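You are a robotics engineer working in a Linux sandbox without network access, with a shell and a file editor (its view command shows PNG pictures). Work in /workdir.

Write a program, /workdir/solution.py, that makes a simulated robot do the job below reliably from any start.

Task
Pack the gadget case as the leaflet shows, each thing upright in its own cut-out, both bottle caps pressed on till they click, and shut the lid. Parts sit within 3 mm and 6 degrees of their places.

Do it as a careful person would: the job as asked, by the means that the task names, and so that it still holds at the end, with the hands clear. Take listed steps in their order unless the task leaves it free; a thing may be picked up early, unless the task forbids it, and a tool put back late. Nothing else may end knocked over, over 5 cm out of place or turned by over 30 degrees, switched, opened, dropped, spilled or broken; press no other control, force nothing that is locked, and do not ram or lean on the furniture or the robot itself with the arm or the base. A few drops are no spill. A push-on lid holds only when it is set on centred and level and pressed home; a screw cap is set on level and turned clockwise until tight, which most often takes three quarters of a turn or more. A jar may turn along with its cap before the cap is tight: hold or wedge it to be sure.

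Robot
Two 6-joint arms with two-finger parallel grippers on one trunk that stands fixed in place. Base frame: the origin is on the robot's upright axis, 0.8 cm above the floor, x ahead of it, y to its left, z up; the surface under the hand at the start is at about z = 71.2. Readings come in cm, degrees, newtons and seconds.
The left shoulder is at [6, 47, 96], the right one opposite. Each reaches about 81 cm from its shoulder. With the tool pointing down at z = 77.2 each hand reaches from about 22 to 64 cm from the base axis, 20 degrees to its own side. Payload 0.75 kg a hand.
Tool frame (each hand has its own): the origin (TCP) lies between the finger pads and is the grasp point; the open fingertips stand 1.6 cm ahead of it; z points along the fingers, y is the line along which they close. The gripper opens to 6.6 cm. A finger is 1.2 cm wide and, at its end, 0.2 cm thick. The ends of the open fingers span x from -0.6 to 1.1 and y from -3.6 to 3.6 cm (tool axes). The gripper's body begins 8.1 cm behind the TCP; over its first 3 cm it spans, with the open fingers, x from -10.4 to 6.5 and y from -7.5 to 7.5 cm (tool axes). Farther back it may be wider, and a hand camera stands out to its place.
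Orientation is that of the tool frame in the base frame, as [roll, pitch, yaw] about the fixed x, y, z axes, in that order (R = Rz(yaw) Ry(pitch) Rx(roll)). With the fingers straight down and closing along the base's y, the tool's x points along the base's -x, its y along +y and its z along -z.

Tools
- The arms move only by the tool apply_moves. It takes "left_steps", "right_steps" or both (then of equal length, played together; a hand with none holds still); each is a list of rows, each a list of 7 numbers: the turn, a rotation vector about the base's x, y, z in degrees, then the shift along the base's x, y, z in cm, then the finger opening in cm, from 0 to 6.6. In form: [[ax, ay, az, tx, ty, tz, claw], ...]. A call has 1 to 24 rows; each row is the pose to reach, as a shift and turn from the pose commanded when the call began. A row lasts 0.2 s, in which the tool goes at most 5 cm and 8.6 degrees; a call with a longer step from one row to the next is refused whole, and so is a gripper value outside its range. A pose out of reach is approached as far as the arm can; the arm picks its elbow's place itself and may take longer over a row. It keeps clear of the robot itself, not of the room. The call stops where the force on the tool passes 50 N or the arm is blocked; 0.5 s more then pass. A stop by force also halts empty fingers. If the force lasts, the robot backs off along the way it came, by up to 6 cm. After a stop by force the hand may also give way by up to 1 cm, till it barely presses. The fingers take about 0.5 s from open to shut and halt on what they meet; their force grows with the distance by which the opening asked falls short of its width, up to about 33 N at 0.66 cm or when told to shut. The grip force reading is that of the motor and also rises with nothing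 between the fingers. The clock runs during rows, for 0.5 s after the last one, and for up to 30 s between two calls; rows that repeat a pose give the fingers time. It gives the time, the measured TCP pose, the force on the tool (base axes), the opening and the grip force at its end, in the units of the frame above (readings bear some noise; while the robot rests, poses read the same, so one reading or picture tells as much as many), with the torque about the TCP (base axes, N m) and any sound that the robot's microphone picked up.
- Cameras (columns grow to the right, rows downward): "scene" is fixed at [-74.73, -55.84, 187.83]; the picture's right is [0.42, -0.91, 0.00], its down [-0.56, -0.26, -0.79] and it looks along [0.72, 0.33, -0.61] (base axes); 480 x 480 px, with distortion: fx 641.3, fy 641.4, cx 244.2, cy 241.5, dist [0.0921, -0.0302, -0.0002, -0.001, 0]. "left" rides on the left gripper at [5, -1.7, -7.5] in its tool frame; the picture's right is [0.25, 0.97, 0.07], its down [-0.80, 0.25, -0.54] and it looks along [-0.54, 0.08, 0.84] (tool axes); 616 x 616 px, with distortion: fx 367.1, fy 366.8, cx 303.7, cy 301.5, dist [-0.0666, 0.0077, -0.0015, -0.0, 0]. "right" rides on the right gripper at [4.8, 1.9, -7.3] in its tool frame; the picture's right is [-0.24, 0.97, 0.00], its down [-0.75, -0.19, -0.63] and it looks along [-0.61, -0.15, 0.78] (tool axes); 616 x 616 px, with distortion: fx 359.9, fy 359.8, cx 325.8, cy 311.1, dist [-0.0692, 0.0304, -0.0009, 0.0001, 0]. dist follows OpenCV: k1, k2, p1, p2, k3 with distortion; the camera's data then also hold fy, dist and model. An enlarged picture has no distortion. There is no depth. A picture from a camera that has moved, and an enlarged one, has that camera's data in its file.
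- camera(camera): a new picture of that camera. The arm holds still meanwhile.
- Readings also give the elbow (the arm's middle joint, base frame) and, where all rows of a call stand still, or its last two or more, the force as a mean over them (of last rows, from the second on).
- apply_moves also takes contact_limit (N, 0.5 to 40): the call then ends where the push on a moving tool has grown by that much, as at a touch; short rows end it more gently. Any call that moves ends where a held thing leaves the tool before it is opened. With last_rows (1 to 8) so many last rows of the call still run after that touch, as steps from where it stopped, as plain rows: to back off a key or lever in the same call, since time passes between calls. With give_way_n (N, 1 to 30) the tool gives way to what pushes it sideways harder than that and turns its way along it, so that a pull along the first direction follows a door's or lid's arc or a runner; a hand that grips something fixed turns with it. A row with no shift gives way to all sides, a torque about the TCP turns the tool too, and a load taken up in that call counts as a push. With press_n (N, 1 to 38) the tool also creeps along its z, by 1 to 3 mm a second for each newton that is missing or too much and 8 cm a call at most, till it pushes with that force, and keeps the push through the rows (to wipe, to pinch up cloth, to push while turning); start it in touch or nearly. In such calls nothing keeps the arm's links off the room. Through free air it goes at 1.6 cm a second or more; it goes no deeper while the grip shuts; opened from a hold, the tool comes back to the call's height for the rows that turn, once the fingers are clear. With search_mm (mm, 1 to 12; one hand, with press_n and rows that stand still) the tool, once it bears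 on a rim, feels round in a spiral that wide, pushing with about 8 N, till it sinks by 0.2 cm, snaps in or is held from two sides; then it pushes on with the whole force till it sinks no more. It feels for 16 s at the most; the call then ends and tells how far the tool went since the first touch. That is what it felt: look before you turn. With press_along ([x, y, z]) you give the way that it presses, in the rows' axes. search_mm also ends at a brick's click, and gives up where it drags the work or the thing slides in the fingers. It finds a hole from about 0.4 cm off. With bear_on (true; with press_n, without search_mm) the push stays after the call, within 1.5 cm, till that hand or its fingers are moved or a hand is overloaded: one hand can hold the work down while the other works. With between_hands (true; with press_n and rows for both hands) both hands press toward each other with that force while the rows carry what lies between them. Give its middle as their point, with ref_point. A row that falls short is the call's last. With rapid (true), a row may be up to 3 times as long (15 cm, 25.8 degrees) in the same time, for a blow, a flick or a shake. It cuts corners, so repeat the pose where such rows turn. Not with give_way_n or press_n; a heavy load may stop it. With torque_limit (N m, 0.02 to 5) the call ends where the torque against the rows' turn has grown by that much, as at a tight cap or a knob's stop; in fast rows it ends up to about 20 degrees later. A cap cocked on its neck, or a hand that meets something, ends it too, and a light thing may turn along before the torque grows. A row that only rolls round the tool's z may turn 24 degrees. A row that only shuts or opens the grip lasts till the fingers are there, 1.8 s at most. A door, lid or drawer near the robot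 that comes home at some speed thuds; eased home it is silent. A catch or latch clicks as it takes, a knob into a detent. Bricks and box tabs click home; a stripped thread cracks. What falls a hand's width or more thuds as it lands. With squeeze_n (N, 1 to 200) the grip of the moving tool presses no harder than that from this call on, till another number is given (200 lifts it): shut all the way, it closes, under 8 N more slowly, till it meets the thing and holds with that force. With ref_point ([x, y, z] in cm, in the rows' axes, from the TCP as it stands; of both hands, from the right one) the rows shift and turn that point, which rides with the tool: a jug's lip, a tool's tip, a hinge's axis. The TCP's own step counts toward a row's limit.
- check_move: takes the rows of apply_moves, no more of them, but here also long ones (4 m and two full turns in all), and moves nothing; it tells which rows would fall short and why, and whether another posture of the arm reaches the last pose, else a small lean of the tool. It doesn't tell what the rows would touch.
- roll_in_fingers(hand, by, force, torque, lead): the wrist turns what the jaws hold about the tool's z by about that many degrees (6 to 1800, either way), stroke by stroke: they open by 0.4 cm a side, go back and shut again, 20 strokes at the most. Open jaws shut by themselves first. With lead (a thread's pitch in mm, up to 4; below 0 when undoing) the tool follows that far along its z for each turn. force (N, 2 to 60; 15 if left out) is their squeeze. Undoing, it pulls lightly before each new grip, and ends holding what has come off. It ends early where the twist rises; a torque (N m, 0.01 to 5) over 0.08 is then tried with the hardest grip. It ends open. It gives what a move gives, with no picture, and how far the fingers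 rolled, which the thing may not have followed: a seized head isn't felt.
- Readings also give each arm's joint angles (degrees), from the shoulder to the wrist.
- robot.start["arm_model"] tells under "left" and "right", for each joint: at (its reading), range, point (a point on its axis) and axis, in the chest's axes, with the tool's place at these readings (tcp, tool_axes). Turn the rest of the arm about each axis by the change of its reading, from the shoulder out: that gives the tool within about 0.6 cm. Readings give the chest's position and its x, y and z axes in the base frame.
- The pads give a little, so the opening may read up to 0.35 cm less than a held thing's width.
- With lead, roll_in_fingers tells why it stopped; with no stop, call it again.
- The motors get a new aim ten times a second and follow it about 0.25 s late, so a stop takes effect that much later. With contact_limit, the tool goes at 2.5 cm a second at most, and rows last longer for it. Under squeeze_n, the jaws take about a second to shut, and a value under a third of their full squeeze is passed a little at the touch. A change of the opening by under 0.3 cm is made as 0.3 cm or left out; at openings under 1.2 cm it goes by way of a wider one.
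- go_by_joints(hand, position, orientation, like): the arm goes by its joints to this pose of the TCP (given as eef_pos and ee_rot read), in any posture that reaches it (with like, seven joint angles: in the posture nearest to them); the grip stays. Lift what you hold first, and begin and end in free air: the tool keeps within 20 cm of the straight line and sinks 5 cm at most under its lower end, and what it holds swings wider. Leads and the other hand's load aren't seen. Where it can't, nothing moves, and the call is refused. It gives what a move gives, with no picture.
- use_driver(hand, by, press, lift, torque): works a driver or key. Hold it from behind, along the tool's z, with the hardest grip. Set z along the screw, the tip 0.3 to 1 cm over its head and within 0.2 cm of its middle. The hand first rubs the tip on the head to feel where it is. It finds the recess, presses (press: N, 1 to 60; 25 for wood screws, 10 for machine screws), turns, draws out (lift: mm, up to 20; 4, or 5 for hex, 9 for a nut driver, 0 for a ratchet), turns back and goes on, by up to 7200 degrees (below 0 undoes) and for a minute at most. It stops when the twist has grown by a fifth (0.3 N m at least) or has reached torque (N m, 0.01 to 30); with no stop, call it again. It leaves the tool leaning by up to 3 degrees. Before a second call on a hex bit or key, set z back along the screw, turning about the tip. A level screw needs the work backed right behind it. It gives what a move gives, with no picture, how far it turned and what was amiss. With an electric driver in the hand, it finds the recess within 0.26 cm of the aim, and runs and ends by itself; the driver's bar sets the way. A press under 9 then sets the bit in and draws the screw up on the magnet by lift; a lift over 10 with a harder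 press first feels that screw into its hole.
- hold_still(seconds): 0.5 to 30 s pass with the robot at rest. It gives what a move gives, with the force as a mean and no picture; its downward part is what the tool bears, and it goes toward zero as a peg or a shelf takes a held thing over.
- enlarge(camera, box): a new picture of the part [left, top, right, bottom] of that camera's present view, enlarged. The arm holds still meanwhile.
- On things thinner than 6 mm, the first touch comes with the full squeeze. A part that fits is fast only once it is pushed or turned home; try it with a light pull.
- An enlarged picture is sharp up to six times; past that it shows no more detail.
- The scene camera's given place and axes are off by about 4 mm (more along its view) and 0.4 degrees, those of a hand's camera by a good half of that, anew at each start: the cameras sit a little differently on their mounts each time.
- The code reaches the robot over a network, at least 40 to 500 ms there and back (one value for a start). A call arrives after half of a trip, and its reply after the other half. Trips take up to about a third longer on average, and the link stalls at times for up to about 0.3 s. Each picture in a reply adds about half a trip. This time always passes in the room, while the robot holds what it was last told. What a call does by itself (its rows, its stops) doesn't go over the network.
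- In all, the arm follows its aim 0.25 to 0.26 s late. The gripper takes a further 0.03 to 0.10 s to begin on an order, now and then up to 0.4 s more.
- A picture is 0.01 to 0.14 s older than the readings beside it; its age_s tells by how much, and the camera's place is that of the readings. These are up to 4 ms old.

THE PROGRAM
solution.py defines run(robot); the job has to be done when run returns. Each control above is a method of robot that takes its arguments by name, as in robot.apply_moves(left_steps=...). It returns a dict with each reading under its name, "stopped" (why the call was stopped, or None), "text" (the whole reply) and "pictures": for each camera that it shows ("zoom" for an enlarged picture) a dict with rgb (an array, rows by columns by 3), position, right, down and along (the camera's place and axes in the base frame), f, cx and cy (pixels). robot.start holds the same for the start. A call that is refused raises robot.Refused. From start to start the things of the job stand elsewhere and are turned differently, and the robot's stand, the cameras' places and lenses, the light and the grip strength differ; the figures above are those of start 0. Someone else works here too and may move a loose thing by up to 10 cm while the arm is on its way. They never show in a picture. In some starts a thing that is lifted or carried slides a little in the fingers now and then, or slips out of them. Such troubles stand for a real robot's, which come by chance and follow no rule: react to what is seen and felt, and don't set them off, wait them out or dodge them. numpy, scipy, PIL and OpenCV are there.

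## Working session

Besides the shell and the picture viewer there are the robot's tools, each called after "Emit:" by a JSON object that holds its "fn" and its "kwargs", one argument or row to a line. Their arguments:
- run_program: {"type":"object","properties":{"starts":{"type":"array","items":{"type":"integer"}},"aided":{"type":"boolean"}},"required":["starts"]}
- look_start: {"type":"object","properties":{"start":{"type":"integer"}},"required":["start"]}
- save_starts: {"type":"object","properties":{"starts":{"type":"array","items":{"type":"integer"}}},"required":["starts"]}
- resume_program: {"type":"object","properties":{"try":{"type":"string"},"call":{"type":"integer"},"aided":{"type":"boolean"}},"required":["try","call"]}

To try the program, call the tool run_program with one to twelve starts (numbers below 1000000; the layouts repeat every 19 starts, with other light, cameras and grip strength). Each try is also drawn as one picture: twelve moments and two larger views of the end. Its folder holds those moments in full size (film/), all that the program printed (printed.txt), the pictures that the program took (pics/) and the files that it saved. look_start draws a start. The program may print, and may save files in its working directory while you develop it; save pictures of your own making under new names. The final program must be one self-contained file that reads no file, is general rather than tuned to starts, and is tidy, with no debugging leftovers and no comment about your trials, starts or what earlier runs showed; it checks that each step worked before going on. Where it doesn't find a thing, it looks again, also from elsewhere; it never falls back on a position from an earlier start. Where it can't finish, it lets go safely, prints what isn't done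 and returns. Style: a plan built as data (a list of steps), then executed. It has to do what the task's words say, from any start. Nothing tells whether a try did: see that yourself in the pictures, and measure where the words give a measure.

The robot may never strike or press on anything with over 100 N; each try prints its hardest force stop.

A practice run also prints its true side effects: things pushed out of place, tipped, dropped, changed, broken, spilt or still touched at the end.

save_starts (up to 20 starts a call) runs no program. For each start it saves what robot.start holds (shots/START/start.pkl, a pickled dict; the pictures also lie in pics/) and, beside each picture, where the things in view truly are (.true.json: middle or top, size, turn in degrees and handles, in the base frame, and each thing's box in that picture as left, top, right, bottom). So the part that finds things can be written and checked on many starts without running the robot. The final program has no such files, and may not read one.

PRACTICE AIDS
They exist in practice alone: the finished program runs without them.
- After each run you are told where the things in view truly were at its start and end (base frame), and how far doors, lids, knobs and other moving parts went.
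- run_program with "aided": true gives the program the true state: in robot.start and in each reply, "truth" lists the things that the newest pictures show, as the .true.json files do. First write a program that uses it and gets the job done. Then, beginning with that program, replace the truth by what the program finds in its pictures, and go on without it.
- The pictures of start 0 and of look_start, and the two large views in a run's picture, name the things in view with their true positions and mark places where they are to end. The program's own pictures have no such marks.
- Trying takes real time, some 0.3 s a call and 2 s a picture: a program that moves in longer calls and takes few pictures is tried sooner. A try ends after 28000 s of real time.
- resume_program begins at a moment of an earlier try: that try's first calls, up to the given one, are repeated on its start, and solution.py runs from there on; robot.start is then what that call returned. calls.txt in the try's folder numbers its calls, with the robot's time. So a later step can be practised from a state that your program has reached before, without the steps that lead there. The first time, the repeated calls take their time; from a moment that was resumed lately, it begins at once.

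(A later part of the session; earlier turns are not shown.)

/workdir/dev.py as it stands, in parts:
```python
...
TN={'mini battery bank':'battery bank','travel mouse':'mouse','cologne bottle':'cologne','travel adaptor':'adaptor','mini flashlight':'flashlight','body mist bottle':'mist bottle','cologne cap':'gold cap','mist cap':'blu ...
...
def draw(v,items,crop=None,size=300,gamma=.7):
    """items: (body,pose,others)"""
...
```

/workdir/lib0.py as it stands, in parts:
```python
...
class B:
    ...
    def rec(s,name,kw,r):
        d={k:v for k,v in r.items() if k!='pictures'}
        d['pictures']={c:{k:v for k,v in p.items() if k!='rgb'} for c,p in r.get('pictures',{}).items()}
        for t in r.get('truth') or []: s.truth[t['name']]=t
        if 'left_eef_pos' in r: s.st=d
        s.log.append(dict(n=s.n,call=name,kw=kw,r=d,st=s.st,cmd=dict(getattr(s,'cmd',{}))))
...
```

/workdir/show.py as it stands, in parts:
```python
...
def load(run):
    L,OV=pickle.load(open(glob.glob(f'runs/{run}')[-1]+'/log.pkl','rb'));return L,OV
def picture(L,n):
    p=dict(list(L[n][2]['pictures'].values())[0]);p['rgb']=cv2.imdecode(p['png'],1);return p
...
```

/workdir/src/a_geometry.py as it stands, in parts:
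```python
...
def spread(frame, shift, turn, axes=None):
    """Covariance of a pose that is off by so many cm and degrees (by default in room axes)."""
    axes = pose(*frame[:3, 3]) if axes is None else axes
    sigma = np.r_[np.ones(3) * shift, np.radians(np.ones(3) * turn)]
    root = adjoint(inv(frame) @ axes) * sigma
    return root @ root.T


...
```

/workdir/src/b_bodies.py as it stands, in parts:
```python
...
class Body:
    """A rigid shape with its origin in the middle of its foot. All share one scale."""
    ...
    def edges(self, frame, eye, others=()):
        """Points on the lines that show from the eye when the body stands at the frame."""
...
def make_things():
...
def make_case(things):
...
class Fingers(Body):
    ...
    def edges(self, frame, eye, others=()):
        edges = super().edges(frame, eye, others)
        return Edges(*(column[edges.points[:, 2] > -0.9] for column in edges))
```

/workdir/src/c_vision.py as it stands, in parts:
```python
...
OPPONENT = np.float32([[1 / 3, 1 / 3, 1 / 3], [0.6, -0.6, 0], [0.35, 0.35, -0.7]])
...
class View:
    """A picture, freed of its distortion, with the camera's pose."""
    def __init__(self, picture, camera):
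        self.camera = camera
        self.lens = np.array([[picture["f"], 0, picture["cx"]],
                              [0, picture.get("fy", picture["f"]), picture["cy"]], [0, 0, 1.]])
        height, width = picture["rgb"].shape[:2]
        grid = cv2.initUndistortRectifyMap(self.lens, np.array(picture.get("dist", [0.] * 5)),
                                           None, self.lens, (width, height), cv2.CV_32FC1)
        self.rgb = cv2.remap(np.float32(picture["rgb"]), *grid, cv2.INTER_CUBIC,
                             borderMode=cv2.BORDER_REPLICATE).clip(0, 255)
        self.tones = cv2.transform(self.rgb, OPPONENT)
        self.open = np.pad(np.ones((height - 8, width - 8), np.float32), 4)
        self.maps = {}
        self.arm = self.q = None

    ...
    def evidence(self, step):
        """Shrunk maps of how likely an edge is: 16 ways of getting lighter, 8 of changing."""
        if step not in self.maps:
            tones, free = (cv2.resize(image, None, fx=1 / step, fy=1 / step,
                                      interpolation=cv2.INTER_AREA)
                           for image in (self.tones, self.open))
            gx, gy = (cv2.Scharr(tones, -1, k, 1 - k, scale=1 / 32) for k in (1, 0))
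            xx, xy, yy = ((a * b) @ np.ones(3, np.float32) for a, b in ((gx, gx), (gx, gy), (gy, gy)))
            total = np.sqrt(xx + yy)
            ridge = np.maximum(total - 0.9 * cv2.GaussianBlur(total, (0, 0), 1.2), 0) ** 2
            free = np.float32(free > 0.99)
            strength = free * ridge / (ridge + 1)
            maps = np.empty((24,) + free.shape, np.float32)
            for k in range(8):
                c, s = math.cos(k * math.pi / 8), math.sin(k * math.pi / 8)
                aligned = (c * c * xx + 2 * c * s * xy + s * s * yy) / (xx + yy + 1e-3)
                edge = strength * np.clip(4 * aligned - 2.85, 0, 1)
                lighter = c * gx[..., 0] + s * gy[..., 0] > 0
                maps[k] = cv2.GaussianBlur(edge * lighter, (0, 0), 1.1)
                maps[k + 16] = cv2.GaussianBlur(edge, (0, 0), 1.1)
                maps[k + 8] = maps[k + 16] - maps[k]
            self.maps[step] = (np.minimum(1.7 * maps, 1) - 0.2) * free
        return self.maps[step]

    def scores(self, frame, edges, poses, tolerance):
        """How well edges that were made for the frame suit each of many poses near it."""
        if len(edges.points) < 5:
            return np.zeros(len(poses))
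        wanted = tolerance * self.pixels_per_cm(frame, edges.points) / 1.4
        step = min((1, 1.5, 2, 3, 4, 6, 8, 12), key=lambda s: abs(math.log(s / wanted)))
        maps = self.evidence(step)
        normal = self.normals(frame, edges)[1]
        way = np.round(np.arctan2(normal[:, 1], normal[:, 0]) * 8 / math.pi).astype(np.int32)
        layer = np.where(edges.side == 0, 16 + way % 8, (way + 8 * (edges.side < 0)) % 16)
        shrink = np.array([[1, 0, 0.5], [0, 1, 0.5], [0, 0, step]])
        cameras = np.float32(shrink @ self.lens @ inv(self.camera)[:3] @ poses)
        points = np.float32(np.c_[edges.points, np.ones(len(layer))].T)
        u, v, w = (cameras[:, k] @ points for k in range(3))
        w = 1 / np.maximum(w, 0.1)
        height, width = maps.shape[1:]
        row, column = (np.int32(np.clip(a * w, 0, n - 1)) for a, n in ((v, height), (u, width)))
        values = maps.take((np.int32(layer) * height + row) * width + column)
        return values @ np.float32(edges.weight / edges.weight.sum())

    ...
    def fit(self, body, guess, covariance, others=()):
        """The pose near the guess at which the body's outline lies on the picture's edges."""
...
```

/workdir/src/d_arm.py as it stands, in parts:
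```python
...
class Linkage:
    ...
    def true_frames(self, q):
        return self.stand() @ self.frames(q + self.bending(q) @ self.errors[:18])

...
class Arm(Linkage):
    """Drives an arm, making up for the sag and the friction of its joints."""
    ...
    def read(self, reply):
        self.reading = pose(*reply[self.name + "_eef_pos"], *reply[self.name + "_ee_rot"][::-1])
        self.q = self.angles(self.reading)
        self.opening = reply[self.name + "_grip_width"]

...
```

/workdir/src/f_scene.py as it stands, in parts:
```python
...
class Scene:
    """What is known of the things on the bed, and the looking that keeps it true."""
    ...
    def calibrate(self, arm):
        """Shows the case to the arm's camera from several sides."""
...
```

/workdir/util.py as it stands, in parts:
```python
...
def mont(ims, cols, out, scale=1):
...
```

```bash
cd /workdir && cat src/d_arm.py src/f_scene.py src/z_run.py
```

```text
# ---------------------------------------------------------------- the arms

UPPER_ARM, ELBOW_BEND, FOREARM, HAND = 30.585, 11.227, 30., 19.974
JOINT_RANGE = np.array([(-170, -100, 21, -170, 5, -172), (170, 68.5, 170, 170, 122, 172)])
FINGERS_DOWN = pose(pitch=180)
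WIDE_OPEN = 6.6
# How far readings are apt to be off. Joints: offsets, give per N m, play (degrees);
# then twists of the shoulder's stand and of the camera's mount.
ERROR_SIZES = np.r_[0.6, 1, 1, 2, 2, 2, 0, 0.2, 0.3, 1.5, 1.5, 2, 0, 0, 0, 0.4, 0.4, 0.4,
                    0.4, 0.4, 0.4, 0.005, 0.005, 0, 0.08, 0.08, 0.08, 0.004, 0.004, 0.004]


class Linkage:
    """An arm's geometry, both as it is read and as it truly stands."""

    def __init__(self, side, mount):
        self.side, self.mount = side, mount
        self.shoulder = pose(6, 47 * side, 96)
        self.errors = np.zeros(len(ERROR_SIZES))

    def frames(self, q):
        """The frames at the six joints, then the tool's."""
        waist = self.shoulder @ pose(yaw=-self.side * q[0])
        upper = waist @ pose(pitch=q[1] + ELBOW_BEND)
        elbow = upper @ pose(z=UPPER_ARM, pitch=q[2] - ELBOW_BEND)
        roll = elbow @ pose(z=FOREARM, yaw=-self.side * q[3])
        wrist = roll @ pose(pitch=q[4])
        hand = wrist @ pose(yaw=-self.side * q[5])
        return np.array([waist, upper, elbow, roll, wrist, hand, hand @ pose(z=HAND)])

    def screws(self, frames):
        """The twist of a turn by one radian, a column for each joint."""
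        axes = frames[range(6), :3, [2, 1, 1, 2, 1, 2]]
        axes[[0, 3, 5]] *= -self.side
        return np.c_[np.cross(frames[:6, :3, 3], axes), axes].T

    def gravity(self, q):
        """The torque of the arm's weight on each joint, in N m."""
        frames = self.frames(q)
        at = frames[:, :3, 3]
        centres = np.array([(at[1] + 2 * at[2]) / 3, (at[2] + at[3]) / 2,
                            moved(frames[6], np.array([-1.5, 0, -11]))])
        masses = (np.arange(6) <= np.c_[[1, 2, 5]]) * np.c_[[0.8, 0.75, 0.85]]
        screws = self.screws(frames)
        rise = screws[2] + centres[:, 1:2] * screws[3] - centres[:, :1] * screws[4]
        return -0.0981 * (masses * rise).sum(0)

    def angles(self, tool):
        """The joint angles for a pose of the tool (or for many), stretched out if it is too far."""
        x, y, z = np.moveaxis((tool - self.shoulder)[..., :3, 3] - HAND * tool[..., :3, 2], -1, 0)
        span = np.clip(np.sqrt(x * x + y * y + z * z), 5, UPPER_ARM + FOREARM - 1e-3)
        waist, dip = np.arctan2(y, x), np.arctan2(np.hypot(x, y), z)
        up, down = (np.arccos((a * a + span * span - b * b) / (2 * a * span))
                    for a, b in ((UPPER_ARM, FOREARM), (FOREARM, UPPER_ARM)))
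        (cw, sw), (cd, sd) = ((np.cos(a), np.sin(a)) for a in (waist, dip + down))
        x, y, z = np.moveaxis(tool[..., :3, :3], (-2, -1), (0, 1))
        x, y = cw * x + sw * y, cw * y - sw * x
        x, z = cd * x - sd * z, sd * x + cd * z
        q = [-self.side * waist, dip - up, up + down, -self.side * np.arctan2(y[2], x[2]),
             np.arccos(np.clip(z[2], -1, 1)), -self.side * np.arctan2(z[1], -z[0])]
        return np.degrees(np.stack(q, -1)) + (0, -ELBOW_BEND, ELBOW_BEND, 0, 0, 0)

    def bending(self, q):
        """How the joints' errors add to their readings."""
        torque = self.gravity(q)
        return np.c_[np.eye(6), np.diag(torque), np.diag(np.tanh(torque * (1, 1, 1, 20, 20, 100)))]

    def stand(self):
        return self.shoulder @ twist(self.errors[18:24]) @ inv(self.shoulder)

    def true_frames(self, q):
        return self.stand() @ self.frames(q + self.bending(q) @ self.errors[:18])

    def camera(self, q):
        return self.true_frames(q)[6] @ self.mount @ twist(self.errors[24:])

    def camera_rates(self, q):
        """The camera's twist for each of the errors."""
        return np.c_[self.screws(self.true_frames(q)) @ np.radians(self.bending(q)),
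                     adjoint(self.shoulder), adjoint(self.camera(q))]

    def solve_roughly(self, tools):
        return self.angles(inv(self.stand()) @ tools) - self.errors[:6]

    def solve(self, tool):
        """The readings at which the tool truly has this pose."""
        q = self.solve_roughly(tool)
        return q - self.bending(q)[:, 6:] @ self.errors[6:18]


def leeway(q):
    """The least angle by which a joint stays within its range."""
    return np.minimum(q - JOINT_RANGE[0], JOINT_RANGE[1] - q).min(-1)


def eased(count):
    """Shares of a way that starts and ends gently."""
    share = np.arange(1, count + 1) / count
    return share * share * (3 - 2 * share)


class Arm(Linkage):
    """Drives an arm, making up for the sag and the friction of its joints."""

    GIVE = np.array([0.3, 0.154, 0.16, 0.9, 0.7, 0])
    FRICTION = np.array([0.27, 0.2, 0.4, 0.12, 0.03, 0.28])
    LOAD_FRICTION = np.array([0, 0.068, 0, 0, 0, 0])

    def __init__(self, robot, name):
        super().__init__(1 if name == "left" else -1, None)
        self.robot, self.name = robot, name
        self.claw, self.load, self.aim = WIDE_OPEN, None, None
        self.read(robot.start)
        picture = robot.start["pictures"][name]
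        camera = pose(*picture["position"])
        axes = np.c_[picture["right"], picture["down"], picture["along"]]
        camera[:3, :3] = Rotation.from_matrix(axes).as_matrix()
        self.mount = inv(self.reading) @ camera

    @property
    def pose(self):
        return self.true_frames(self.q)[6]

    def read(self, reply):
        self.reading = pose(*reply[self.name + "_eef_pos"], *reply[self.name + "_ee_rot"][::-1])
        self.q = self.angles(self.reading)
        self.opening = reply[self.name + "_grip_width"]

    def take_aim(self, rise):
        """Gives the motors a known aim a little above the tool, for rows count from their aim."""
        aim = raised(self.reading, rise)
        self.aim = np.clip(self.angles(aim), *JOINT_RANGE)
        aim = self.frames(self.aim)[6]
        self.read(self.robot.go_by_joints(
            hand=self.name, position=aim[:3, 3].tolist(), like=np.insert(self.aim, 2, 0).tolist(),
            orientation=Rotation.from_matrix(aim[:3, :3]).as_euler("xyz", degrees=True).tolist()))

    def send(self, aims, **options):
        """Plays one row for each aim of the joints, and returns the reply's text."""
        before, rows = self.frames(self.aim)[6], []
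        for aim in aims:
            tool = self.frames(aim)[6]
            turn = np.degrees(untwist(tool @ inv(before))[3:])
            rows.append(np.r_[turn, (tool - before)[:3, 3], self.claw].round(5).tolist())
        reply = self.robot.apply_moves(**{self.name + "_steps": rows}, **options)
        self.read(reply)
        self.aim = aims[-1]
        if reply["stopped"] or "out of reach" in reply["text"]:
            self.take_aim(1.5)
            raise Trouble(f"the {self.name} arm stopped: {reply['stopped'] or 'out of reach'}")
        return reply["text"]

    def follow(self, path, push=0., insist=False):
        """Goes through these readings and ends pushing down with so many newtons.

        With insist, a joint that is already led by more than its friction is led further."""
        last, aims = self.q, []
        lead = self.aim - self.q + self.GIVE * self.gravity(self.q)
        least, most = np.minimum(lead, 0) * insist, np.maximum(lead, 0) * insist
        for k, q in enumerate(path):
            frames = self.frames(q)
            tip, force = moved(frames[6], Fingers.TIP), np.array([0, 0, -push * (k + 1) / len(path)])
            torque = self.gravity(q) - np.r_[force, np.cross(tip, force)] @ self.screws(frames) / 100
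            band = self.FRICTION + self.LOAD_FRICTION * abs(torque)
            step = q - last
            lead = np.clip(lead + 12 * step, np.minimum(-band, least), np.maximum(band, most))
            aims.append(q - self.GIVE * torque + lead)
            last = q
        return self.send(aims + aims[-1:])

    def swing(self, goal):
        """Turns the joints evenly to these readings."""
        start = self.q
        tools = [self.frames(q)[6] for q in np.linspace(start, goal, 11)]
        steps = np.array([untwist(inv(a) @ b) for a, b in zip(tools, tools[1:])])
        rows = 15 * max(norm(steps[:, :3], axis=1).max() / 3.3, norm(steps[:, 3:], axis=1).max() / 0.115)
        legs = 1 + int(rows / 20)
        for end in np.linspace(start, goal, legs + 1)[1:]:
            self.follow(self.q + np.outer(eased(3 + int(rows / legs)), end - self.q))

    def glide(self, goal, speed=8., push=0.):
        """Takes the tool straight to a pose, at so many cm a second."""
        start = self.pose
        way = untwist(inv(start) @ goal)
        rows = min(23, 3 + int(max(5 * norm(way[:3]) / speed, 16 * norm(way[3:]))))
        path = np.array([self.solve(tool) for tool in start @ twist(np.outer(eased(rows), way))])
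        if leeway(path[-1]) < -1:
            raise Trouble(f"the {self.name} arm does not reach")
        return self.follow(path, push)

    def settle(self, goal, point, within):
        """Steers a point that rides on the tool to right over its goal, by the easy wrist joints."""
        for _ in range(5):
            frames = self.true_frames(self.q)
            at = moved(frames[6], point)
            miss = np.r_[(moved(goal, point) - at)[:2], untwist(goal @ inv(frames[6]))[5]]
            if norm(miss * (1, 1, 3)) < within:
                return
            rates = (adjoint(pose(*-at)) @ self.screws(frames))[[0, 1, 5]]
            ease = np.array([1, 1, 1, 30, 30, 30] if norm(miss[:2]) > 0.7 else [0, 0, 0, 1, 1, 1])
            change = np.degrees(ease * (rates.T @ np.linalg.solve(rates * ease @ rates.T, miss)))
            self.follow([self.q + np.clip(change, -2.5, 2.5)], insist=True)

    def grip(self, opening, squeeze=200):
        self.claw = float(np.clip(opening, 0, WIDE_OPEN))
        return self.send([self.aim] * 4, squeeze_n=squeeze)

    def look(self):
        """A new view, without the part that the fingers fill."""
        view = View(self.robot.camera(camera=self.name)["pictures"][self.name], self.camera(self.q))
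        view.cover(view.camera @ inv(self.mount), Fingers(self.opening).solids, 5)
        view.arm, view.q = self, self.q
        return view

    def balls(self, opening):
        """Centres and radii of balls that fill the hand, in the tool's frame."""
        balls = [(*self.mount[:3, 3], 1.8), (-8, 0, -12.7, 3.6), (-5, 0, -13.5, 3.1),
                 (0, 0, -12.5, 3.8), (0, 0, -16, 3.8), (0, 0, -20, 4.5)]
        balls += [(x, y, -9.6, 1.8) for x in (-1.2, 0.8) for y in np.linspace(-6.4, 6.4, 9)]
        for solid in Fingers(opening).solids:
            sections = solid.points.reshape(-1, 4, 3)[:, [0, 1, 3, 2]]
            sections = np.concatenate([sections, (sections + np.roll(sections, 1, 1))[:, ::2] / 2], 1)
            for a, b in zip(sections, sections[1:]):
                count = 12 if len(sections) == 2 else 3
                balls += [(*point, 0) for point in np.linspace(a, b, count).reshape(-1, 3)]
        return np.array(balls)


class Calibration:
    """The arms' errors, the things' scale and the bed's height that suit all sightings best.

    An anchor is a place (x, y, yaw) where a body stood still while it was sighted."""

    def __init__(self, arms):
        self.arms = arms
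        self.sizes = np.r_[0.03, 1.5, ERROR_SIZES, ERROR_SIZES]
        self.expected = np.r_[0.96, 72, 0 * ERROR_SIZES, 0 * ERROR_SIZES]
        self.values = self.expected.copy()
        self.sightings = []
        Body.scale = self.values[0]

    @property
    def bed(self):
        return self.values[1]

    def new_anchor(self, frame):
        place = np.r_[frame[:2, 3], heading(frame)]
        self.sizes = np.r_[self.sizes, 5, 5, 20]
        self.expected, self.values = np.r_[self.expected, place], np.r_[self.values, place]
        return len(self.values) - 3

    def anchored(self, anchor, height=0.):
        x, y, yaw = self.values[anchor:anchor + 3]
        return pose(x, y, self.bed + height, yaw)

    def share(self, arm):
        first = 2 + self.arms.index(arm) * len(ERROR_SIZES)
        return slice(first, first + len(ERROR_SIZES))

    def add(self, view, body, fit, anchor, height=0.):
        """Takes in the fit of a level body that stands so high over the bed."""
        arm, q = view.arm, view.q
        ray = (inv(fit.pose) @ view.camera)[:3, 3]
        error = 0.08 / body.size.max()
        jitter = (spread(fit.pose, 0.03, 0.1, arm.true_frames(q)[5])
                  + spread(fit.pose, 0.02, math.degrees(error)))
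        jitter[:3, :3] += error ** 2 * np.outer(ray, ray)
        soften = inv(np.eye(6) + fit.information @ jitter)
        self.sightings.append((arm, q, inv(view.camera) @ fit.pose, Body.scale, anchor, height,
                               soften @ fit.information, soften @ fit.pull))

    def improve(self):
        normal = np.eye(len(self.values))
        slope = (self.expected - self.values) / np.maximum(self.sizes, 1e-9)
        for arm, q, sighted, scale, anchor, height, information, pull in self.sightings:
            place = self.anchored(anchor, height)
            foreseen = inv(arm.camera(q)) @ place
            foreseen[:3, 3] *= scale / Body.scale
            miss = untwist(inv(sighted) @ foreseen)
            rates = np.zeros((6, len(self.values)))
            rates[:3, 0] = inv(foreseen)[:3, 3] / Body.scale
            rates[2, 1], rates[5, anchor + 2] = 1, math.radians(1)
            rates[:2, anchor:anchor + 2] = place[:2, :2].T
            rates[:, self.share(arm)] = -adjoint(inv(place)) @ arm.camera_rates(q)
            rates *= self.sizes
            trust = (1 + miss @ information @ miss / 20) ** -0.5
            normal += trust * rates.T @ information @ rates
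            slope += trust * rates.T @ (pull - information @ miss)
        self.values = self.values + self.sizes * np.linalg.solve(normal, slope)
        Body.scale = self.values[0]
        for arm in self.arms:
            arm.errors = self.values[self.share(arm)]
# ---------------------------------------------------------------- knowing where things are

class Scene:
    """What is known of the things on the bed, and the looking that keeps it true."""

    def __init__(self, robot):
        self.arms = [Arm(robot, "left"), Arm(robot, "right")]
        self.calibration = Calibration(self.arms)
        self.things = make_things()
        self.case, self.lid = make_case(self.things), Lid()
        self.insert = self.things["insert"] = make_insert(self.things)
        self.case_anchor = None
        self.trays, self.fences = [], []

    @property
    def bed(self):
        return self.calibration.bed

    def bodies(self, *left_out):
        return [body for body in (self.case, self.lid, *self.things.values())
                if body.local is not None and body not in left_out]

    def home(self, arm):
        return arm.angles(pose(26, 42 * arm.side, 104) @ FINGERS_DOWN)

    def travel(self, arm, goal):
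        """Takes an arm to these readings over the tops of the things, the other one out of its way."""
        other = self.arms[arm is self.arms[0]]
        if abs(other.q - self.home(other)).max() > 5 and abs(goal - self.home(arm)).max() > 5:
            self.travel(other, self.home(other))
        balls = arm.balls(arm.opening)
        if arm.load:
            balls = np.r_[balls, skin(arm.load, arm.load.local)]
        lowest = (moved(arm.pose, balls[:, :3])[:, 2] - balls[:, 3]).min()
        if lowest < self.bed + TALLEST + 0.5:
            arm.glide(raised(arm.pose, self.bed + TALLEST + ROOM - lowest))
        for q in route(arm, goal, Obstacles(self.bodies(arm.load) + self.fences, self.bed + TALLEST), balls):
            arm.swing(q)

    def view_from(self, arm, target, turn=0., slope=20., distance=30., flipped=False):
        """A view of the target from as near the wanted side as the arm can get.

        The sight is turned from the arm's own direction and slopes away from straight down."""
        reach = (target - arm.shoulder[:3, 3])[:2]
        yaw = math.degrees(math.atan2(reach[1], reach[0])) + turn * arm.side
        sight = arm.mount[:3, :3] @ (0, -0.29, 0.957)
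        hand = FINGERS_DOWN @ pose(yaw=180 * flipped, pitch=math.degrees(math.asin(-sight[0])))
        obstacles = Obstacles(self.bodies(arm.load) + self.fences, self.bed + TALLEST + 1)
        balls = arm.balls(arm.opening) + (0, 0, 0, 1.5)
        if arm.load:
            balls = np.r_[balls, skin(arm.load, arm.load.local)]
        changes = product(range(-60, 61, 15), range(-20, 41, 5), range(-8, 13, 4))
        for more_yaw, more_slope, farther in sorted(changes, key=lambda c: norm(np.divide(c, (15, 5, 3)))):
            tool = (pose(*target, yaw + more_yaw, -slope - more_slope) @ hand
                    @ pose(*-arm.mount[:3, 3] - (distance + farther) * sight))
            q = arm.solve(tool)
            if leeway(q) > 3 and tool[0, 3] > 20 and obstacles.clearance(arm.true_frames(q), balls) > 1:
                self.travel(arm, q)
                return arm.look()
        raise Trouble(f"the {arm.name} arm finds nowhere to look from")

    def measure_mount(self, arm):
        """Finds where the camera sits on the hand from the fingertips before a light ground."""
        found = []
        for opening, x, y in ((3, 35, 30), (4.5, 35, 26), (3, 45, 28), (3, 28, 25), (3, 45, 40), (6, 30, 0)):
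            arm.grip(opening)
            self.travel(arm, arm.angles(pose(x, y * arm.side, 102, pitch=12) @ FINGERS_DOWN))
            view = arm.look()
            view.camera, view.open[4:-4, 4:-4] = arm.mount, 1
            fit = view.fit(Fingers(arm.opening), np.eye(4), spread(np.eye(4), 0.3, 0.03, arm.mount))
            if fit.match > 0.75:
                if any(norm((fit.pose - other)[:3, 3]) < 0.1 for other in found):
                    arm.mount = inv(fit.pose) @ arm.mount
                    arm.grip(WIDE_OPEN)
                    return
                found.append(fit.pose)
        raise Trouble(f"the {arm.name} camera does not show its fingers")

    def note_case(self, view, fit):
        """Takes in a sighting of the case, and brings the view in line with what was learnt."""
        self.case_anchor = self.case_anchor or self.calibration.new_anchor(fit.pose)
        self.calibration.add(view, self.case, fit, self.case_anchor)
        for _ in range(3):
            self.calibration.improve()
        self.case.put(self.calibration.anchored(self.case_anchor))
        view.camera = view.arm.camera(view.q)

    def search_case(self, view, centre, reach, doubt):
        turns = [pose(z=z, yaw=yaw) for yaw in range(-60, 61, 5) for z in (-doubt, 0, doubt)]
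        wrist = view.arm.true_frames(view.q)[5]
        fits = [view.fit(self.case, guess, spread(guess, 0.5 * doubt + 0.3, (doubt, doubt, 3)))
                for guess in view.sweep(self.case, turns, centre, reach, 0.8, 4)]
        return max((fit for fit in fits if fit.match > 0.5 and fit.seen > 40),
                   key=lambda fit: fit.match, default=None)

    def lid_angle(self, views, angles):
        frames = [self.lid.opened(self.case, angle) for angle in angles]
        for view in views:
            view.camera = view.arm.camera(view.q)
        score = [sum(view.scores(frame, self.lid.edges(frame, view.eye), frame[None], 0.3)[0]
                     for view in views) for frame in frames]
        self.lid.angle = angles[np.argmax(score)]
        self.lid.put(frames[np.argmax(score)], self.case)

    def calibrate(self, arm):
        """Shows the case to the arm's camera from several sides."""
        self.measure_mount(arm)
        views = []
        for turn, slope, distance, flipped in ((35, 28, 42, False), (50, 35, 24, False),
                                               (0, 30, 26, False), (-30, 25, 28, False),
                                               (45, 12, 28, True), (40, 45, 38, False)):
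            known = self.case.local is not None
            centre = self.case.pose[:3, 3] if known else np.array([46, 0, self.bed])
            view = self.view_from(arm, centre - (2, 0, 0), turn, slope, distance if known else 44, flipped)
            fit = None
            if known:
                doubt = 1 if views else 3
                fit = view.fit(self.case, self.case.pose,
                               spread(self.case.pose, 0.3 * doubt, doubt, arm.true_frames(arm.q)[5]))
            if not (fit and fit.match > 0.5):
                fit = self.search_case(view, centre, 20, 2.5)
                self.case_anchor = None if fit else self.case_anchor
            if fit:
                self.note_case(view, fit)
                views.append(view)
                self.lid_angle(views, np.arange(85, 135.))
        if len(views) < 4:
            raise Trouble(f"the {arm.name} camera does not find the case")

    def survey(self, arm):
        centre = moved(self.case.pose, np.array([0, 31. * arm.side, 1]))
        for turn, slope, distance, flipped in ((0, 12, 36, False), (65, 28, 36, False), (-65, 25, 36, False)):
            self.view_from(arm, centre, turn, slope, distance, flipped)
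def run(robot):
    scene = Scene(robot)
    for arm in scene.arms:
        arm.take_aim(max(2, 100 - arm.reading[2, 3]))
    for arm in scene.arms:
        arm.swing(scene.home(arm))
    for arm in scene.arms:
        scene.calibrate(arm)
        scene.survey(arm)
    print('scale %.3f bed %.2f'%(Body.scale,scene.bed),scene.case.pose[:2,3].round(1),round(heading(scene.case.pose),1),'lid',scene.lid.angle,'anchors',(len(scene.calibration.values)-62)//3)
```

```bash
cd /workdir && cat rec.py build.sh dev.py show.py; tail -5 runs/010_start2/calls.txt; cat runs/010_start2/printed.txt; tail -3 runs/010_start7/calls.txt; cat runs/010_start4/printed.txt; free -m; cat /sys/fs/cgroup/memory.max /sys/fs/cgroup/memory.events 2>/dev/null; dmesg 2>/dev/null | tail
```

```text
# ======== development recorder (not part of the final program)
import pickle as _pk, time as _time, traceback as _tb
_LOG=[];_NOTES=[];_OV={}
def note(*a):
    _NOTES.append('[%d] '%(len(_LOG)-1)+' '.join(str(np.round(x,2)) if isinstance(x,(np.ndarray,float,np.floating)) else str(x) for x in a))
class _Rec:
    def __init__(s,r): s._r=r;s.start=r.start;s.Refused=r.Refused;s._add('start',{},r.start)
    def _add(s,name,kw,r):
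        d=dict(r);d['pictures']={c:{**{k:v for k,v in p.items() if k!='rgb'},'png':cv2.imencode('.png',p['rgb'])[1]} for c,p in r.get('pictures',{}).items()}
        _LOG.append((name,kw,d))
        snd=[l for l in r['text'].split('\n') if l.lower().startswith(('sound','heard')) or 'thud' in l or 'click' in l or 'out of reach' in l] if name!='start' else []
        if snd or r.get('stopped'): note('REPLY',r.get('stopped'),snd)
    def __getattr__(s,name):
        def call(**kw):
            try: r=getattr(s._r,name)(**kw)
            except s._r.Refused as e: _LOG.append((name,kw,str(e)));note('REFUSED',name,e);raise
            s._add(name,kw,r);return r
        return call
_look=Arm.look;_fit=View.fit;_run=run
def _look2(s):
    v=_look(s);v.n=len(_LOG)-1;return v
def _fit2(s,body,guess,cov,others=(),*a,**k):
    f=_fit(s,body,guess,cov,others,*a,**k);d=untwist(inv(guess)@f.pose);n=getattr(s,'n',0)
    note('   fit v%d'%n,body.name,'m%.2f s%.0f'%(f.match,f.seen),(f.pose-guess)[:3,3],np.degrees(d[3:]).round(1))
    e=body.edges(f.pose,s.eye,others);_OV.setdefault(n,[]).append((body.name,f.match,np.float32(s.project(f.pose,e.points)),f.pose,guess,s.camera,Body.scale));return f
Arm.look=_look2;View.fit=_fit2
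def run(robot):
    t0=_time.time();c0=_time.process_time()
    try: _run(_Rec(robot))
    except Exception: print(_tb.format_exc()[-900:]);note(_tb.format_exc())
    print('calls',len(_LOG),'pics',sum(l[0]=='camera' for l in _LOG),'real %.0f cpu %.0f'%(_time.time()-t0,_time.process_time()-c0))
    _pk.dump((_LOG,_OV),open('log.pkl','wb'));open('notes.txt','w').write('\n'.join(_NOTES)+'\n')
#!/bin/sh
# build.sh [dev]
cd /workdir; python - "$@" <<'P'
import glob,sys
s='\n\n'.join(open(f).read() for f in sorted(glob.glob('src/[a-z]_*.py')))
for f in sys.argv[1:]: s+='\n\n'+open(f).read()
open('solution.py','w').write(s);compile(s,'solution.py','exec');print(s.count('\n'),'lines')
P
import glob
from util import *
import geo
for f in sorted(glob.glob('/workdir/src/[a-y]_*.py')): exec(compile(open(f).read(),f,'exec'))
np.set_printoptions(precision=3,suppress=True,linewidth=170)
TN={'mini battery bank':'battery bank','travel mouse':'mouse','cologne bottle':'cologne','travel adaptor':'adaptor','mini flashlight':'flashlight','body mist bottle':'mist bottle','cologne cap':'gold cap','mist cap':'blue cap','foam insert':'insert','gadget case':'case'}
def tpose(t): return pose(*t['centre'][:2],t['foot_top_z'][0],t['yaw']+90)
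def draw(v,items,crop=None,size=300,gamma=.7):
    """items: (body,pose,others)"""
    E=[(b.edges(T,v.eye,o),T) for b,T,o in items]
    if crop:
        uv=v.project(items[0][0].sized(items[0][1]),np.concatenate([s.points for s in items[0][0].solids])).clip(0,len(v.rgb));c=(uv.min(0)+uv.max(0))/2;h=np.ptp(uv,axis=0).max()/2*crop+4
    else: c=np.array(v.rgb.shape[:2])/2;h=c[0]
    k=size/2/h;M=np.array([[-k,0,k*c[0]+size/2],[0,-k,k*c[1]+size/2]])
    im=cv2.warpAffine((255*(v.rgb/255)**gamma*(1-(1-v.open[...,None])*[.25,.25,0])).astype(np.uint8),M,(size,size),flags=cv2.INTER_CUBIC)
    for e,T in E:
        for u,s,w in zip(v.project(T,e.points)@M[:,:2].T+M[:,2],e.side,e.weight):
            if abs(u).max()<1e4: cv2.circle(im,tuple((u*16).astype(int)),14,(0,255,0) if w<.5 else (255,0,255) if s==0 else (255,0,0),-1,cv2.LINE_AA,4)
    return im
def setup(run,fn,cn):
    P=pics(run);th=make_things();case=make_case(th);arms={}
    for h,sd in(('left',1),('right',-1)):
        Ms=[]
        for p in P:
            if p['cam']==h and p['kind']!='zoom' and p['n'] in fn:
                M=inv(geo.toolpose(p['st'],h))@geo.campose(p);f=View(p,M).fit(Fingers(p['st'][h+'_grip_width']),np.eye(4),spread(np.eye(4),.3,.05,M));Ms.append((f.match,inv(f.pose)@M))
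        arms[h]=Linkage(sd,max(Ms,key=lambda m:m[0])[1])
    cal=Calibration(list(arms.values()));an=None
    def view(p):
        a=arms[p['cam']];q=a.angles(geo.toolpose(p['st'],p['cam']));C=a.camera(q)
        nominal=geo.toolpose(p['st'],p['cam'])@inv(geo.toolpose(first[p['cam']]['st'],p['cam']))@geo.campose(first[p['cam']])
        v=View(p,C@inv(nominal)@geo.campose(p) if p['kind']=='zoom' else C);v.cover(C@inv(a.mount),Fingers(p['st'][p['cam']+'_grip_width']).solids,5);v.q=q;v.n=p['n'];return v
    first={p['cam']:p for p in P if p['n']==0}
    for p in P:
        if p['n'] in cn and p['kind'] in arms:
            v=view(p);T=tpose(p['truth']['gadget case']);a=arms[p['cam']]
            f=v.fit(case,T,spread(T,.7,2.5,a.true_frames(v.q)[5]));an=an or cal.new_anchor(f.pose);pre=untwist(inv(cal.anchored(an))@f.pose)
            cal.add(a,v.q,f,an);print(p['n'],'%.2f'%f.match,pre[:3].round(2),np.degrees(pre[3:]).round(2),cal.values[[0,1,-3,-2,-1]].round(3))
    case.put(cal.anchored(an))
    return P,th,case,arms,cal,view
# show.py RUN n1 n2 .. [s=400] [c=3] [z=name]  : recorded pictures with their fits
import sys
from dev import *
def load(run):
    L,OV=pickle.load(open(glob.glob(f'runs/{run}')[-1]+'/log.pkl','rb'));return L,OV
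def picture(L,n):
    p=dict(list(L[n][2]['pictures'].values())[0]);p['rgb']=cv2.imdecode(p['png'],1);return p
def overlay(L,OV,n,size=400,zoom=None):
    v=View(picture(L,n),np.eye(4));c=np.array(v.rgb.shape[:2])/2;h=c[0];F=OV.get(n,[])
    best={}
    for f in F:
        if f[0] not in best or f[1]>=best[f[0]][1]: best[f[0]]=f
    for f in best.values():
        if zoom and zoom in f[0] and len(f[2]): u=f[2].clip(0,616);c=(u.min(0)+u.max(0))/2;h=np.ptp(u,axis=0).max()*.9+10
    k=size/2/h;M=np.array([[-k,0,k*c[0]+size/2],[0,-k,k*c[1]+size/2]])
    im=cv2.warpAffine((255*(v.rgb/255)**.75).astype(np.uint8),M,(size,size),flags=cv2.INTER_CUBIC)
    for f in best.values():
        for u in f[2]@M[:,:2].T+M[:,2]:
            if abs(u).max()<1e4: cv2.circle(im,tuple((u*16).astype(int)),9,(0,255,0) if f[1]>.5 else (255,0,0),-1,cv2.LINE_AA,4)
    return lab(im,f'{n}{L[n][1]["camera"][0]}')
if __name__=='__main__':
    kw=dict(a.split('=') for a in sys.argv[1:] if '=' in a);ims=[]
    for a in sys.argv[1:]:
        if '=' in a: continue
        if '_' in a: L,OV=load(a.replace('_','_start'));continue
        lo,hi=(a.split('-')*2)[:2]
        ims+=[overlay(L,OV,n,int(kw.get('s',400)),kw.get('z')) for n in range(int(lo),min(int(hi)+1,len(L))) if L[n][0]=='camera']
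    mont(ims,int(kw.get('c',3)),'tmp/a.png')
50 121.7 s apply_moves
51 125.8 s apply_moves
52 125.9 s camera
53 130.6 s apply_moves
54 134.7 s apply_moves
53 138.6 s apply_moves
54 142.8 s apply_moves
55 146.9 s apply_moves
scale 0.993 bed 71.96 [46.8  3.5] -0.2 lid 105.0 anchors 1
calls 64 pics 22 real 143 cpu 16
               total        used        free      shared  buff/cache   available
Mem:            3984         345        3540          13         318        3639
Swap:              0           0           0
```

```bash
cd /workdir && cat shapefit.py util.py; df -h . | tail -1; du -sh runs
```

```text
from dev import *
from scipy.spatial import cKDTree
def shapefit(make,par,obs,free=None,reaches=(6,5,4,3,2.5,2.5,2.5),sig=.3,bias=False):
    """obs: dicts v,T(guess),cov,others,arg. Poses are marginalised."""
    free=free or list(par);p0=dict(par);bs=0.
    for o in obs:
        Body.scale=o.get('s',1.);o['P']=o['v'].fit(make(par,*o.get('arg',())),o['T'],o['cov'],o.get('others',())).pose
    for reach in reaches:
        n=len(free)+1;A=np.eye(n)/sig**2;b=np.r_[[p0[k]-par[k] for k in free],0]/sig**2;R=[]
        for o in obs:
            Body.scale=o.get('s',1.);v,T=o['v'],o['P'];B=make(par,*o.get('arg',()));e=B.edges(T,v.eye,o.get('others',()))
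            if len(e.points)<5: continue
            e=Edges(*(c[lookup(v.open,v.project(T,e.points))>.99] for c in e))
            if len(e.points)<5: continue
            px,nm=v.normals(T,e);g=max(1,.045*v.pixels_per_cm(T,e.points));off,cl=v.offsets(px,nm,e.side,g,reach);off=off-bs*e.side
            w=e.weight*cl/(1+(2*off/g/reach)**2)**2/(.7*g)**2/2;R.append((w*(off/g)**2).sum()/(w.sum()+1e-9))
            def dense(q):
                Bq=make(q,*o.get('arg',()));return [along(l.loop,.04) for l in Bq.lines(moved(inv(Bq.sized(T)),v.eye))]
            D0=dense(par);src=np.argmin([cKDTree(d[0]).query(e.points/B.scale)[0] for d in D0],0)
            def dist(D):
                out=np.zeros(len(px))
                for k in set(src):
                    u,m=v.normals(T,Edges(D[k][0]*B.scale,D[k][1],0,0));i=cKDTree(u).query(px[src==k])[1];out[src==k]=((u[i]-px[src==k])*m[i]).sum(1)
                return out
            d0=dist(D0);F=np.array([(dist(dense({**par,k:par[k]+.02}))-d0)/.02 for k in free]+[e.side*bias])
            J=np.array([((v.project(T@t,e.points)-px)*nm).sum(1) for t in twist(1e-4*np.eye(6))])/1e-4
            pr=inv(o['cov']+1e-12*np.eye(6));H=inv(J*w@J.T+pr);C=J*w@F.T;ee=J*w@off-pr@untwist(inv(o['T'])@T)
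            A+=F*w@F.T-C.T@H@C;b+=F*w@off-C.T@H@ee;o['k']=(H,C,ee)
        x=np.linalg.solve(A,b);bs+=x[-1]
        for k,d in zip(free,x): par[k]+=d
        for o in obs:
            if 'k' in o: H,C,ee=o.pop('k');o['P']=o['P']@twist(H@(ee-C@x))
    print(' '.join(f'{k}={par[k]:.2f}({s:.2f})' for k,s in zip(free,np.sqrt(np.diag(inv(A))))),'bias %.2f rms %.2f'%(bs,np.sqrt(np.median(R))),len(obs))
    return par
import numpy as np, cv2, json, glob, pickle
from PIL import Image
def mont(ims, cols, out, scale=1):
    ims=[np.array(Image.open(i).convert('RGB')) if isinstance(i,str) else i for i in ims]
    ims=[np.dstack([i]*3) if i.ndim==2 else i for i in ims]
    if scale!=1: ims=[cv2.resize(i,None,fx=scale,fy=scale,interpolation=cv2.INTER_CUBIC if scale>1 else cv2.INTER_AREA) for i in ims]
    h=max(i.shape[0] for i in ims); w=max(i.shape[1] for i in ims)
    rows=(len(ims)+cols-1)//cols
    M=np.zeros((rows*h,cols*w,3),np.uint8)
    for k,i in enumerate(ims): M[k//cols*h:k//cols*h+i.shape[0],k%cols*w:k%cols*w+i.shape[1]]=i
    Image.fromarray(M).save(out)
def plot(panels,out,cols=3,W=420,H=280):
    ims=[]
    C=[(200,0,0),(0,120,0),(0,0,220),(200,120,0),(150,0,150),(0,150,150),(0,0,0)]
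    for title,series in panels:
        im=np.full((H,W,3),255,np.uint8)
        X=np.concatenate([s[0] for s in series]);Y=np.concatenate([s[1] for s in series])
        x0,x1,y0,y1=np.nanmin(X),np.nanmax(X)+1e-9,np.nanmin(Y),np.nanmax(Y)+1e-9
        f=lambda x,y:np.c_[45+(np.array(x)-x0)/(x1-x0)*(W-55),H-20-(np.array(y)-y0)/(y1-y0)*(H-40)].astype(np.int32)
        for t in np.linspace(0,1,5):
            a=f([x0],[y0+t*(y1-y0)])[0]; cv2.line(im,tuple(a),(W-10,a[1]),(220,)*3); cv2.putText(im,'%.3g'%(y0+t*(y1-y0)),(0,a[1]+4),0,.35,(0,0,0))
            a=f([x0+t*(x1-x0)],[y0])[0]; cv2.line(im,tuple(a),(a[0],20),(220,)*3); cv2.putText(im,'%.3g'%(x0+t*(x1-x0)),(a[0]-22,H-5),0,.35,(0,0,0))
        for k,s in enumerate(series):
            P=f(s[0],s[1])
            if len(s)<3: cv2.polylines(im,[P],False,C[k%7])
            for p in P: cv2.circle(im,tuple(p),1,C[k%7],-1)
        cv2.putText(im,title,(50,13),0,.45,(0,0,0)); ims.append(im)
    mont(ims,cols,out)
def pics(run):
    out=[]
    for l in pickle.load(open(f'runs/{run}/log.pkl','rb')):
        for c,p in l['r']['pictures'].items():
            p=dict(p); p['rgb']=cv2.imdecode(p.pop('png'),1); p['n']=l['n']; p['cam']=l['kw'].get('camera',c); p['kind']=c; p['st']=l['st']; p['cmd']=l.get('cmd'); p['truth']={t['name']:t for t in l['r'].get('truth') or []}; out.append(p)
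    return out
def lab(im,t):
    im=np.ascontiguousarray(im).copy(); cv2.putText(im,str(t),(5,25),0,.8,(255,255,0),2); return im
/dev/vda        252G  2.2G   79G   3% /
615M	runs
```

```bash
cd /workdir && cat > replay.py <<'E'
import dev
from show import *
class Fake:
    def __init__(s,run):
        s.L,_=load(run);s.start=s.reply(0);s.left={h:[n for n,l in enumerate(s.L) if l[0]=='camera' and l[1]['camera']==h] for h in('left','right')}
    def reply(s,n):
        r=dict(s.L[n][2]);r['pictures']={c:{**p,'rgb':cv2.imdecode(p['png'],1)} for c,p in r['pictures'].items()};return r
    def state(s,n):
        while not isinstance(s.L[n][2],dict) or 'left_eef_pos' not in s.L[n][2]: n-=1
        return s.L[n][2]
    def camera(s,camera): return s.reply(s.n)
_look=Arm.look
def look(a,n=None):
    r=a.robot;r.n=r.left[a.name].pop(0) if n is None else n;a.read(r.state(r.n));v=_look(a);v.n=r.n
    v.truth={TN.get(t['name'],t['name']):t for t in r.L[r.n][2].get('truth') or []};return v
Arm.look=look;Arm.grip=lambda *a,**k:None;Scene.travel=lambda *a,**k:None;Scene.view_from=lambda s,arm,*a,**k:arm.look()
RUNS=['009_start0','009_start3']+['010_start%d'%k for k in(1,4,5,6,8,10,11,13,16,18)]
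E
rm -f tmp/*.png; python - <<'E'
from replay import *
r=Fake('010_start4');print(r.left)
print([ (n,[l for l in [len(Fake(n).left[h]) for h in ('left','right')]]) for n in RUNS])
E
python show.py 010_4 26-32 58-64 s=420 c=3
```

```text
{'left': [7, 10, 13, 15, 17, 19, 22, 26, 28, 30, 33], 'right': [37, 40, 43, 45, 47, 49, 52, 56, 58, 60, 63]}
[('009_start0', [14, 13]), ('009_start3', [11, 11]), ('010_start1', [11, 11]), ('010_start4', [11, 11]), ('010_start5', [11, 11]), ('010_start6', [11, 11]), ('010_start8', [11, 11]), ('010_start10', [11, 11]), ('010_start11', [12, 11]), ('010_start13', [11, 11]), ('010_start16', [11, 11]), ('010_start18', [11, 11])]
```

View /workdir/tmp/a.png

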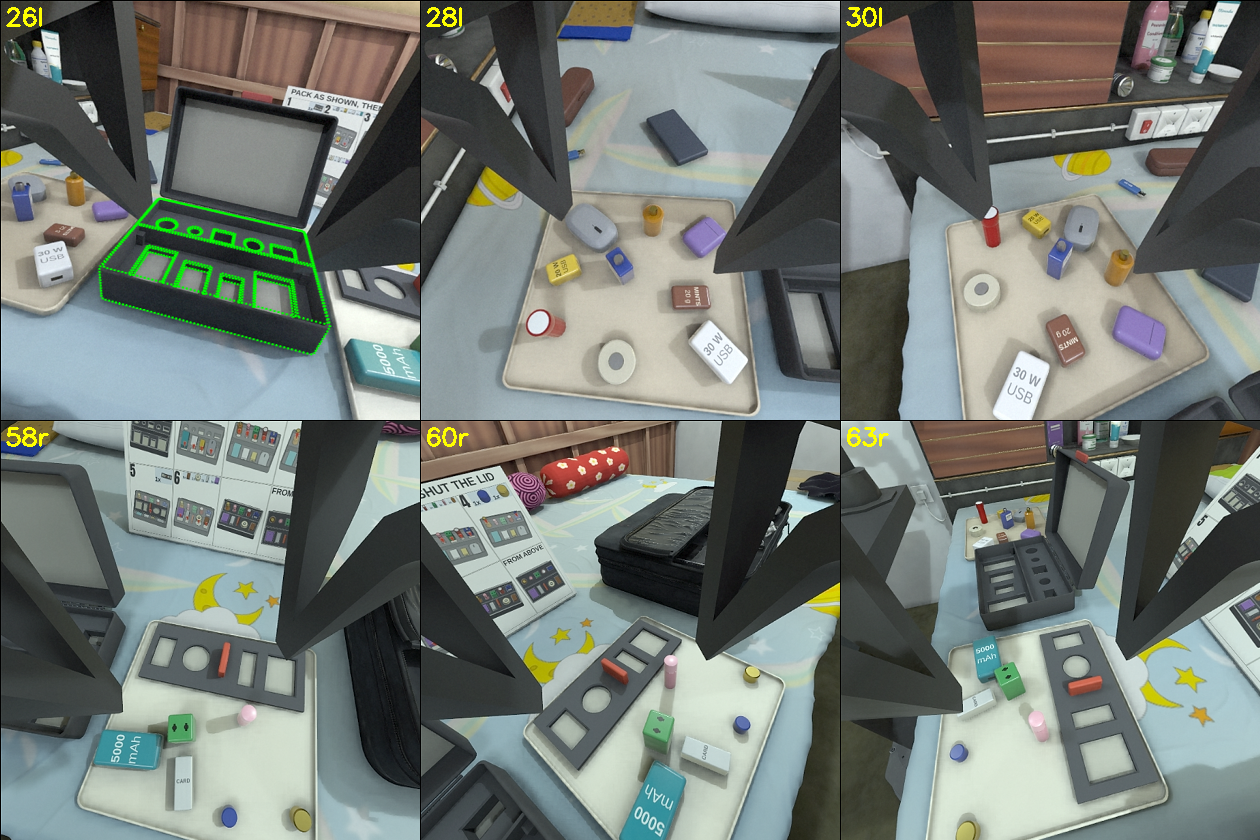

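```bash
cd /workdir && python - <<'E'
import re
p='src/c_vision.py';s=open(p).read()
s=s.replace("""        self.rgb = cv2.remap(np.float32(picture["rgb"]), *grid, cv2.INTER_CUBIC,
                             borderMode=cv2.BORDER_REPLICATE).clip(0, 255)
        self.tones = cv2.transform(self.rgb, OPPONENT)""","""        self.rgb = cv2.remap(np.uint8(picture["rgb"]), *grid, cv2.INTER_CUBIC,
                             borderMode=cv2.BORDER_REPLICATE)
        self.tones = cv2.transform(np.float32(self.rgb), OPPONENT)""")
s=s.replace("self.maps[step] = (np.minimum(1.7 * maps, 1) - 0.2) * free","self.maps[step] = np.int8((np.minimum(170 * maps, 100) - 20) * free)")
s=s.replace("np.float32(edges.weight / edges.weight.sum())","np.float32(edges.weight / edges.weight.sum() / 100)")
open(p,'w').write(s)
E
cat > t5.py <<'E'
from replay import *
import sys
out=[]
for run in RUNS[int(sys.argv[1])::2]:
    r=Fake(run);S=Scene(r);CV=[]
    nc=S.note_case
    def note(v,f): nc(v,f);CV.append(v)
    S.note_case=note;SV=[]
    for a in S.arms:
        try: S.calibrate(a)
        except Exception as e: print(run,'fail',e)
        SV+=[look(a,n) for n in r.left[a.name][-3:]]
    for v in CV+SV: v.camera=v.arm.camera(v.q);v.maps={};v.wrist=v.arm.true_frames(v.q)[5];v.hand=v.arm.name
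    for v in CV+SV: v.arm=None;v.tones=None;v.open=np.uint8(v.open)
    T={}
    for v in CV+SV: T.update(v.truth)
    print(run,Body.scale,T['case']['size'],S.bed,T['case']['foot_top_z'],flush=True)
    pickle.dump(dict(CV=[v.__dict__ for v in CV],SV=[v.__dict__ for v in SV],T=T,scale=Body.scale,bed=S.bed,case=S.case.pose),open(f'cache_{run}.pkl','wb'))
E
export OMP_NUM_THREADS=1 OPENBLAS_NUM_THREADS=1; (python t5.py 0 & python t5.py 1; wait); mkdir -p cache; mv cache_*.pkl cache/
```

```text
009_start0 0.9567912412717477 [25.7, 18.4, 4.8] 71.85591964747594 [71.2, 76.0]
009_start3 0.9401386700049321 [25.2, 18.1, 4.7] 72.02229887229262 [71.5, 76.2]
010_start1 0.9620984212403888 [25.8, 18.5, 4.8] 71.84843280070359 [71.3, 76.2]
010_start4 0.9928153773334898 [26.7, 19.1, 5.0] 71.9674257028609 [71.2, 76.2]
010_start6 0.9446667588451073 [25.3, 18.1, 4.7] 73.50182914095998 [72.9, 77.7]
010_start5 0.9703384984706882 [26.0, 18.6, 4.9] 71.74361569342922 [71.2, 76.1]
010_start10 0.932410917466593 [25.0, 17.9, 4.7] 72.7476481167919 [72.4, 77.1]
010_start8 0.9382816043446227 [25.1, 18.0, 4.7] 73.02134066255198 [72.7, 77.4]
010_start13 0.9907934475600507 [26.6, 19.1, 5.0] 71.88815985039867 [71.3, 76.3]
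010_start11 0.9374011164050332 [25.1, 18.0, 4.7] 73.3390819251883 [72.8, 77.5]
010_start18 0.9416831686603317 [25.3, 18.1, 4.7] 72.31141671475287 [71.8, 76.5]
010_start16 0.9847801997414072 [26.5, 19.0, 4.9] 73.41405421050408 [72.6, 77.5]
```

```bash
cd /workdir && cat >> dev.py <<'E'
def cached(run):
    D=pickle.load(open(f'cache/cache_{run}.pkl','rb'))
    for k in('CV','SV'):
        vs=[]
        for d in D[k]:
            v=View.__new__(View);v.__dict__=d;v.open=np.float32(v.open);v.tones=cv2.transform(np.float32(v.rgb),OPPONENT);vs.append(v)
        D[k]=vs
    D['true']=(D['T']['case']['size'][0]+D['T']['case']['size'][1])/46;Body.scale=D['scale'];return D
RUNS=['009_start0','009_start3']+['010_start%d'%k for k in(1,4,5,6,8,10,11,13,16,18)]
E
rm -f tmp/*.png; python - <<'E'
from dev import *
D=cached(RUNS[3]);th=make_things();case=make_case(th);ims=[]
for v in [D['CV'][k] for k in (1,9)]:
    f=v.fit(case,D['case'],spread(D['case'],.2,1));ims.append(draw(v,[(case,f.pose,())],1.0,640,.5))
mont(ims,2,'tmp/a.png')
E
```

```text
(no output)
```

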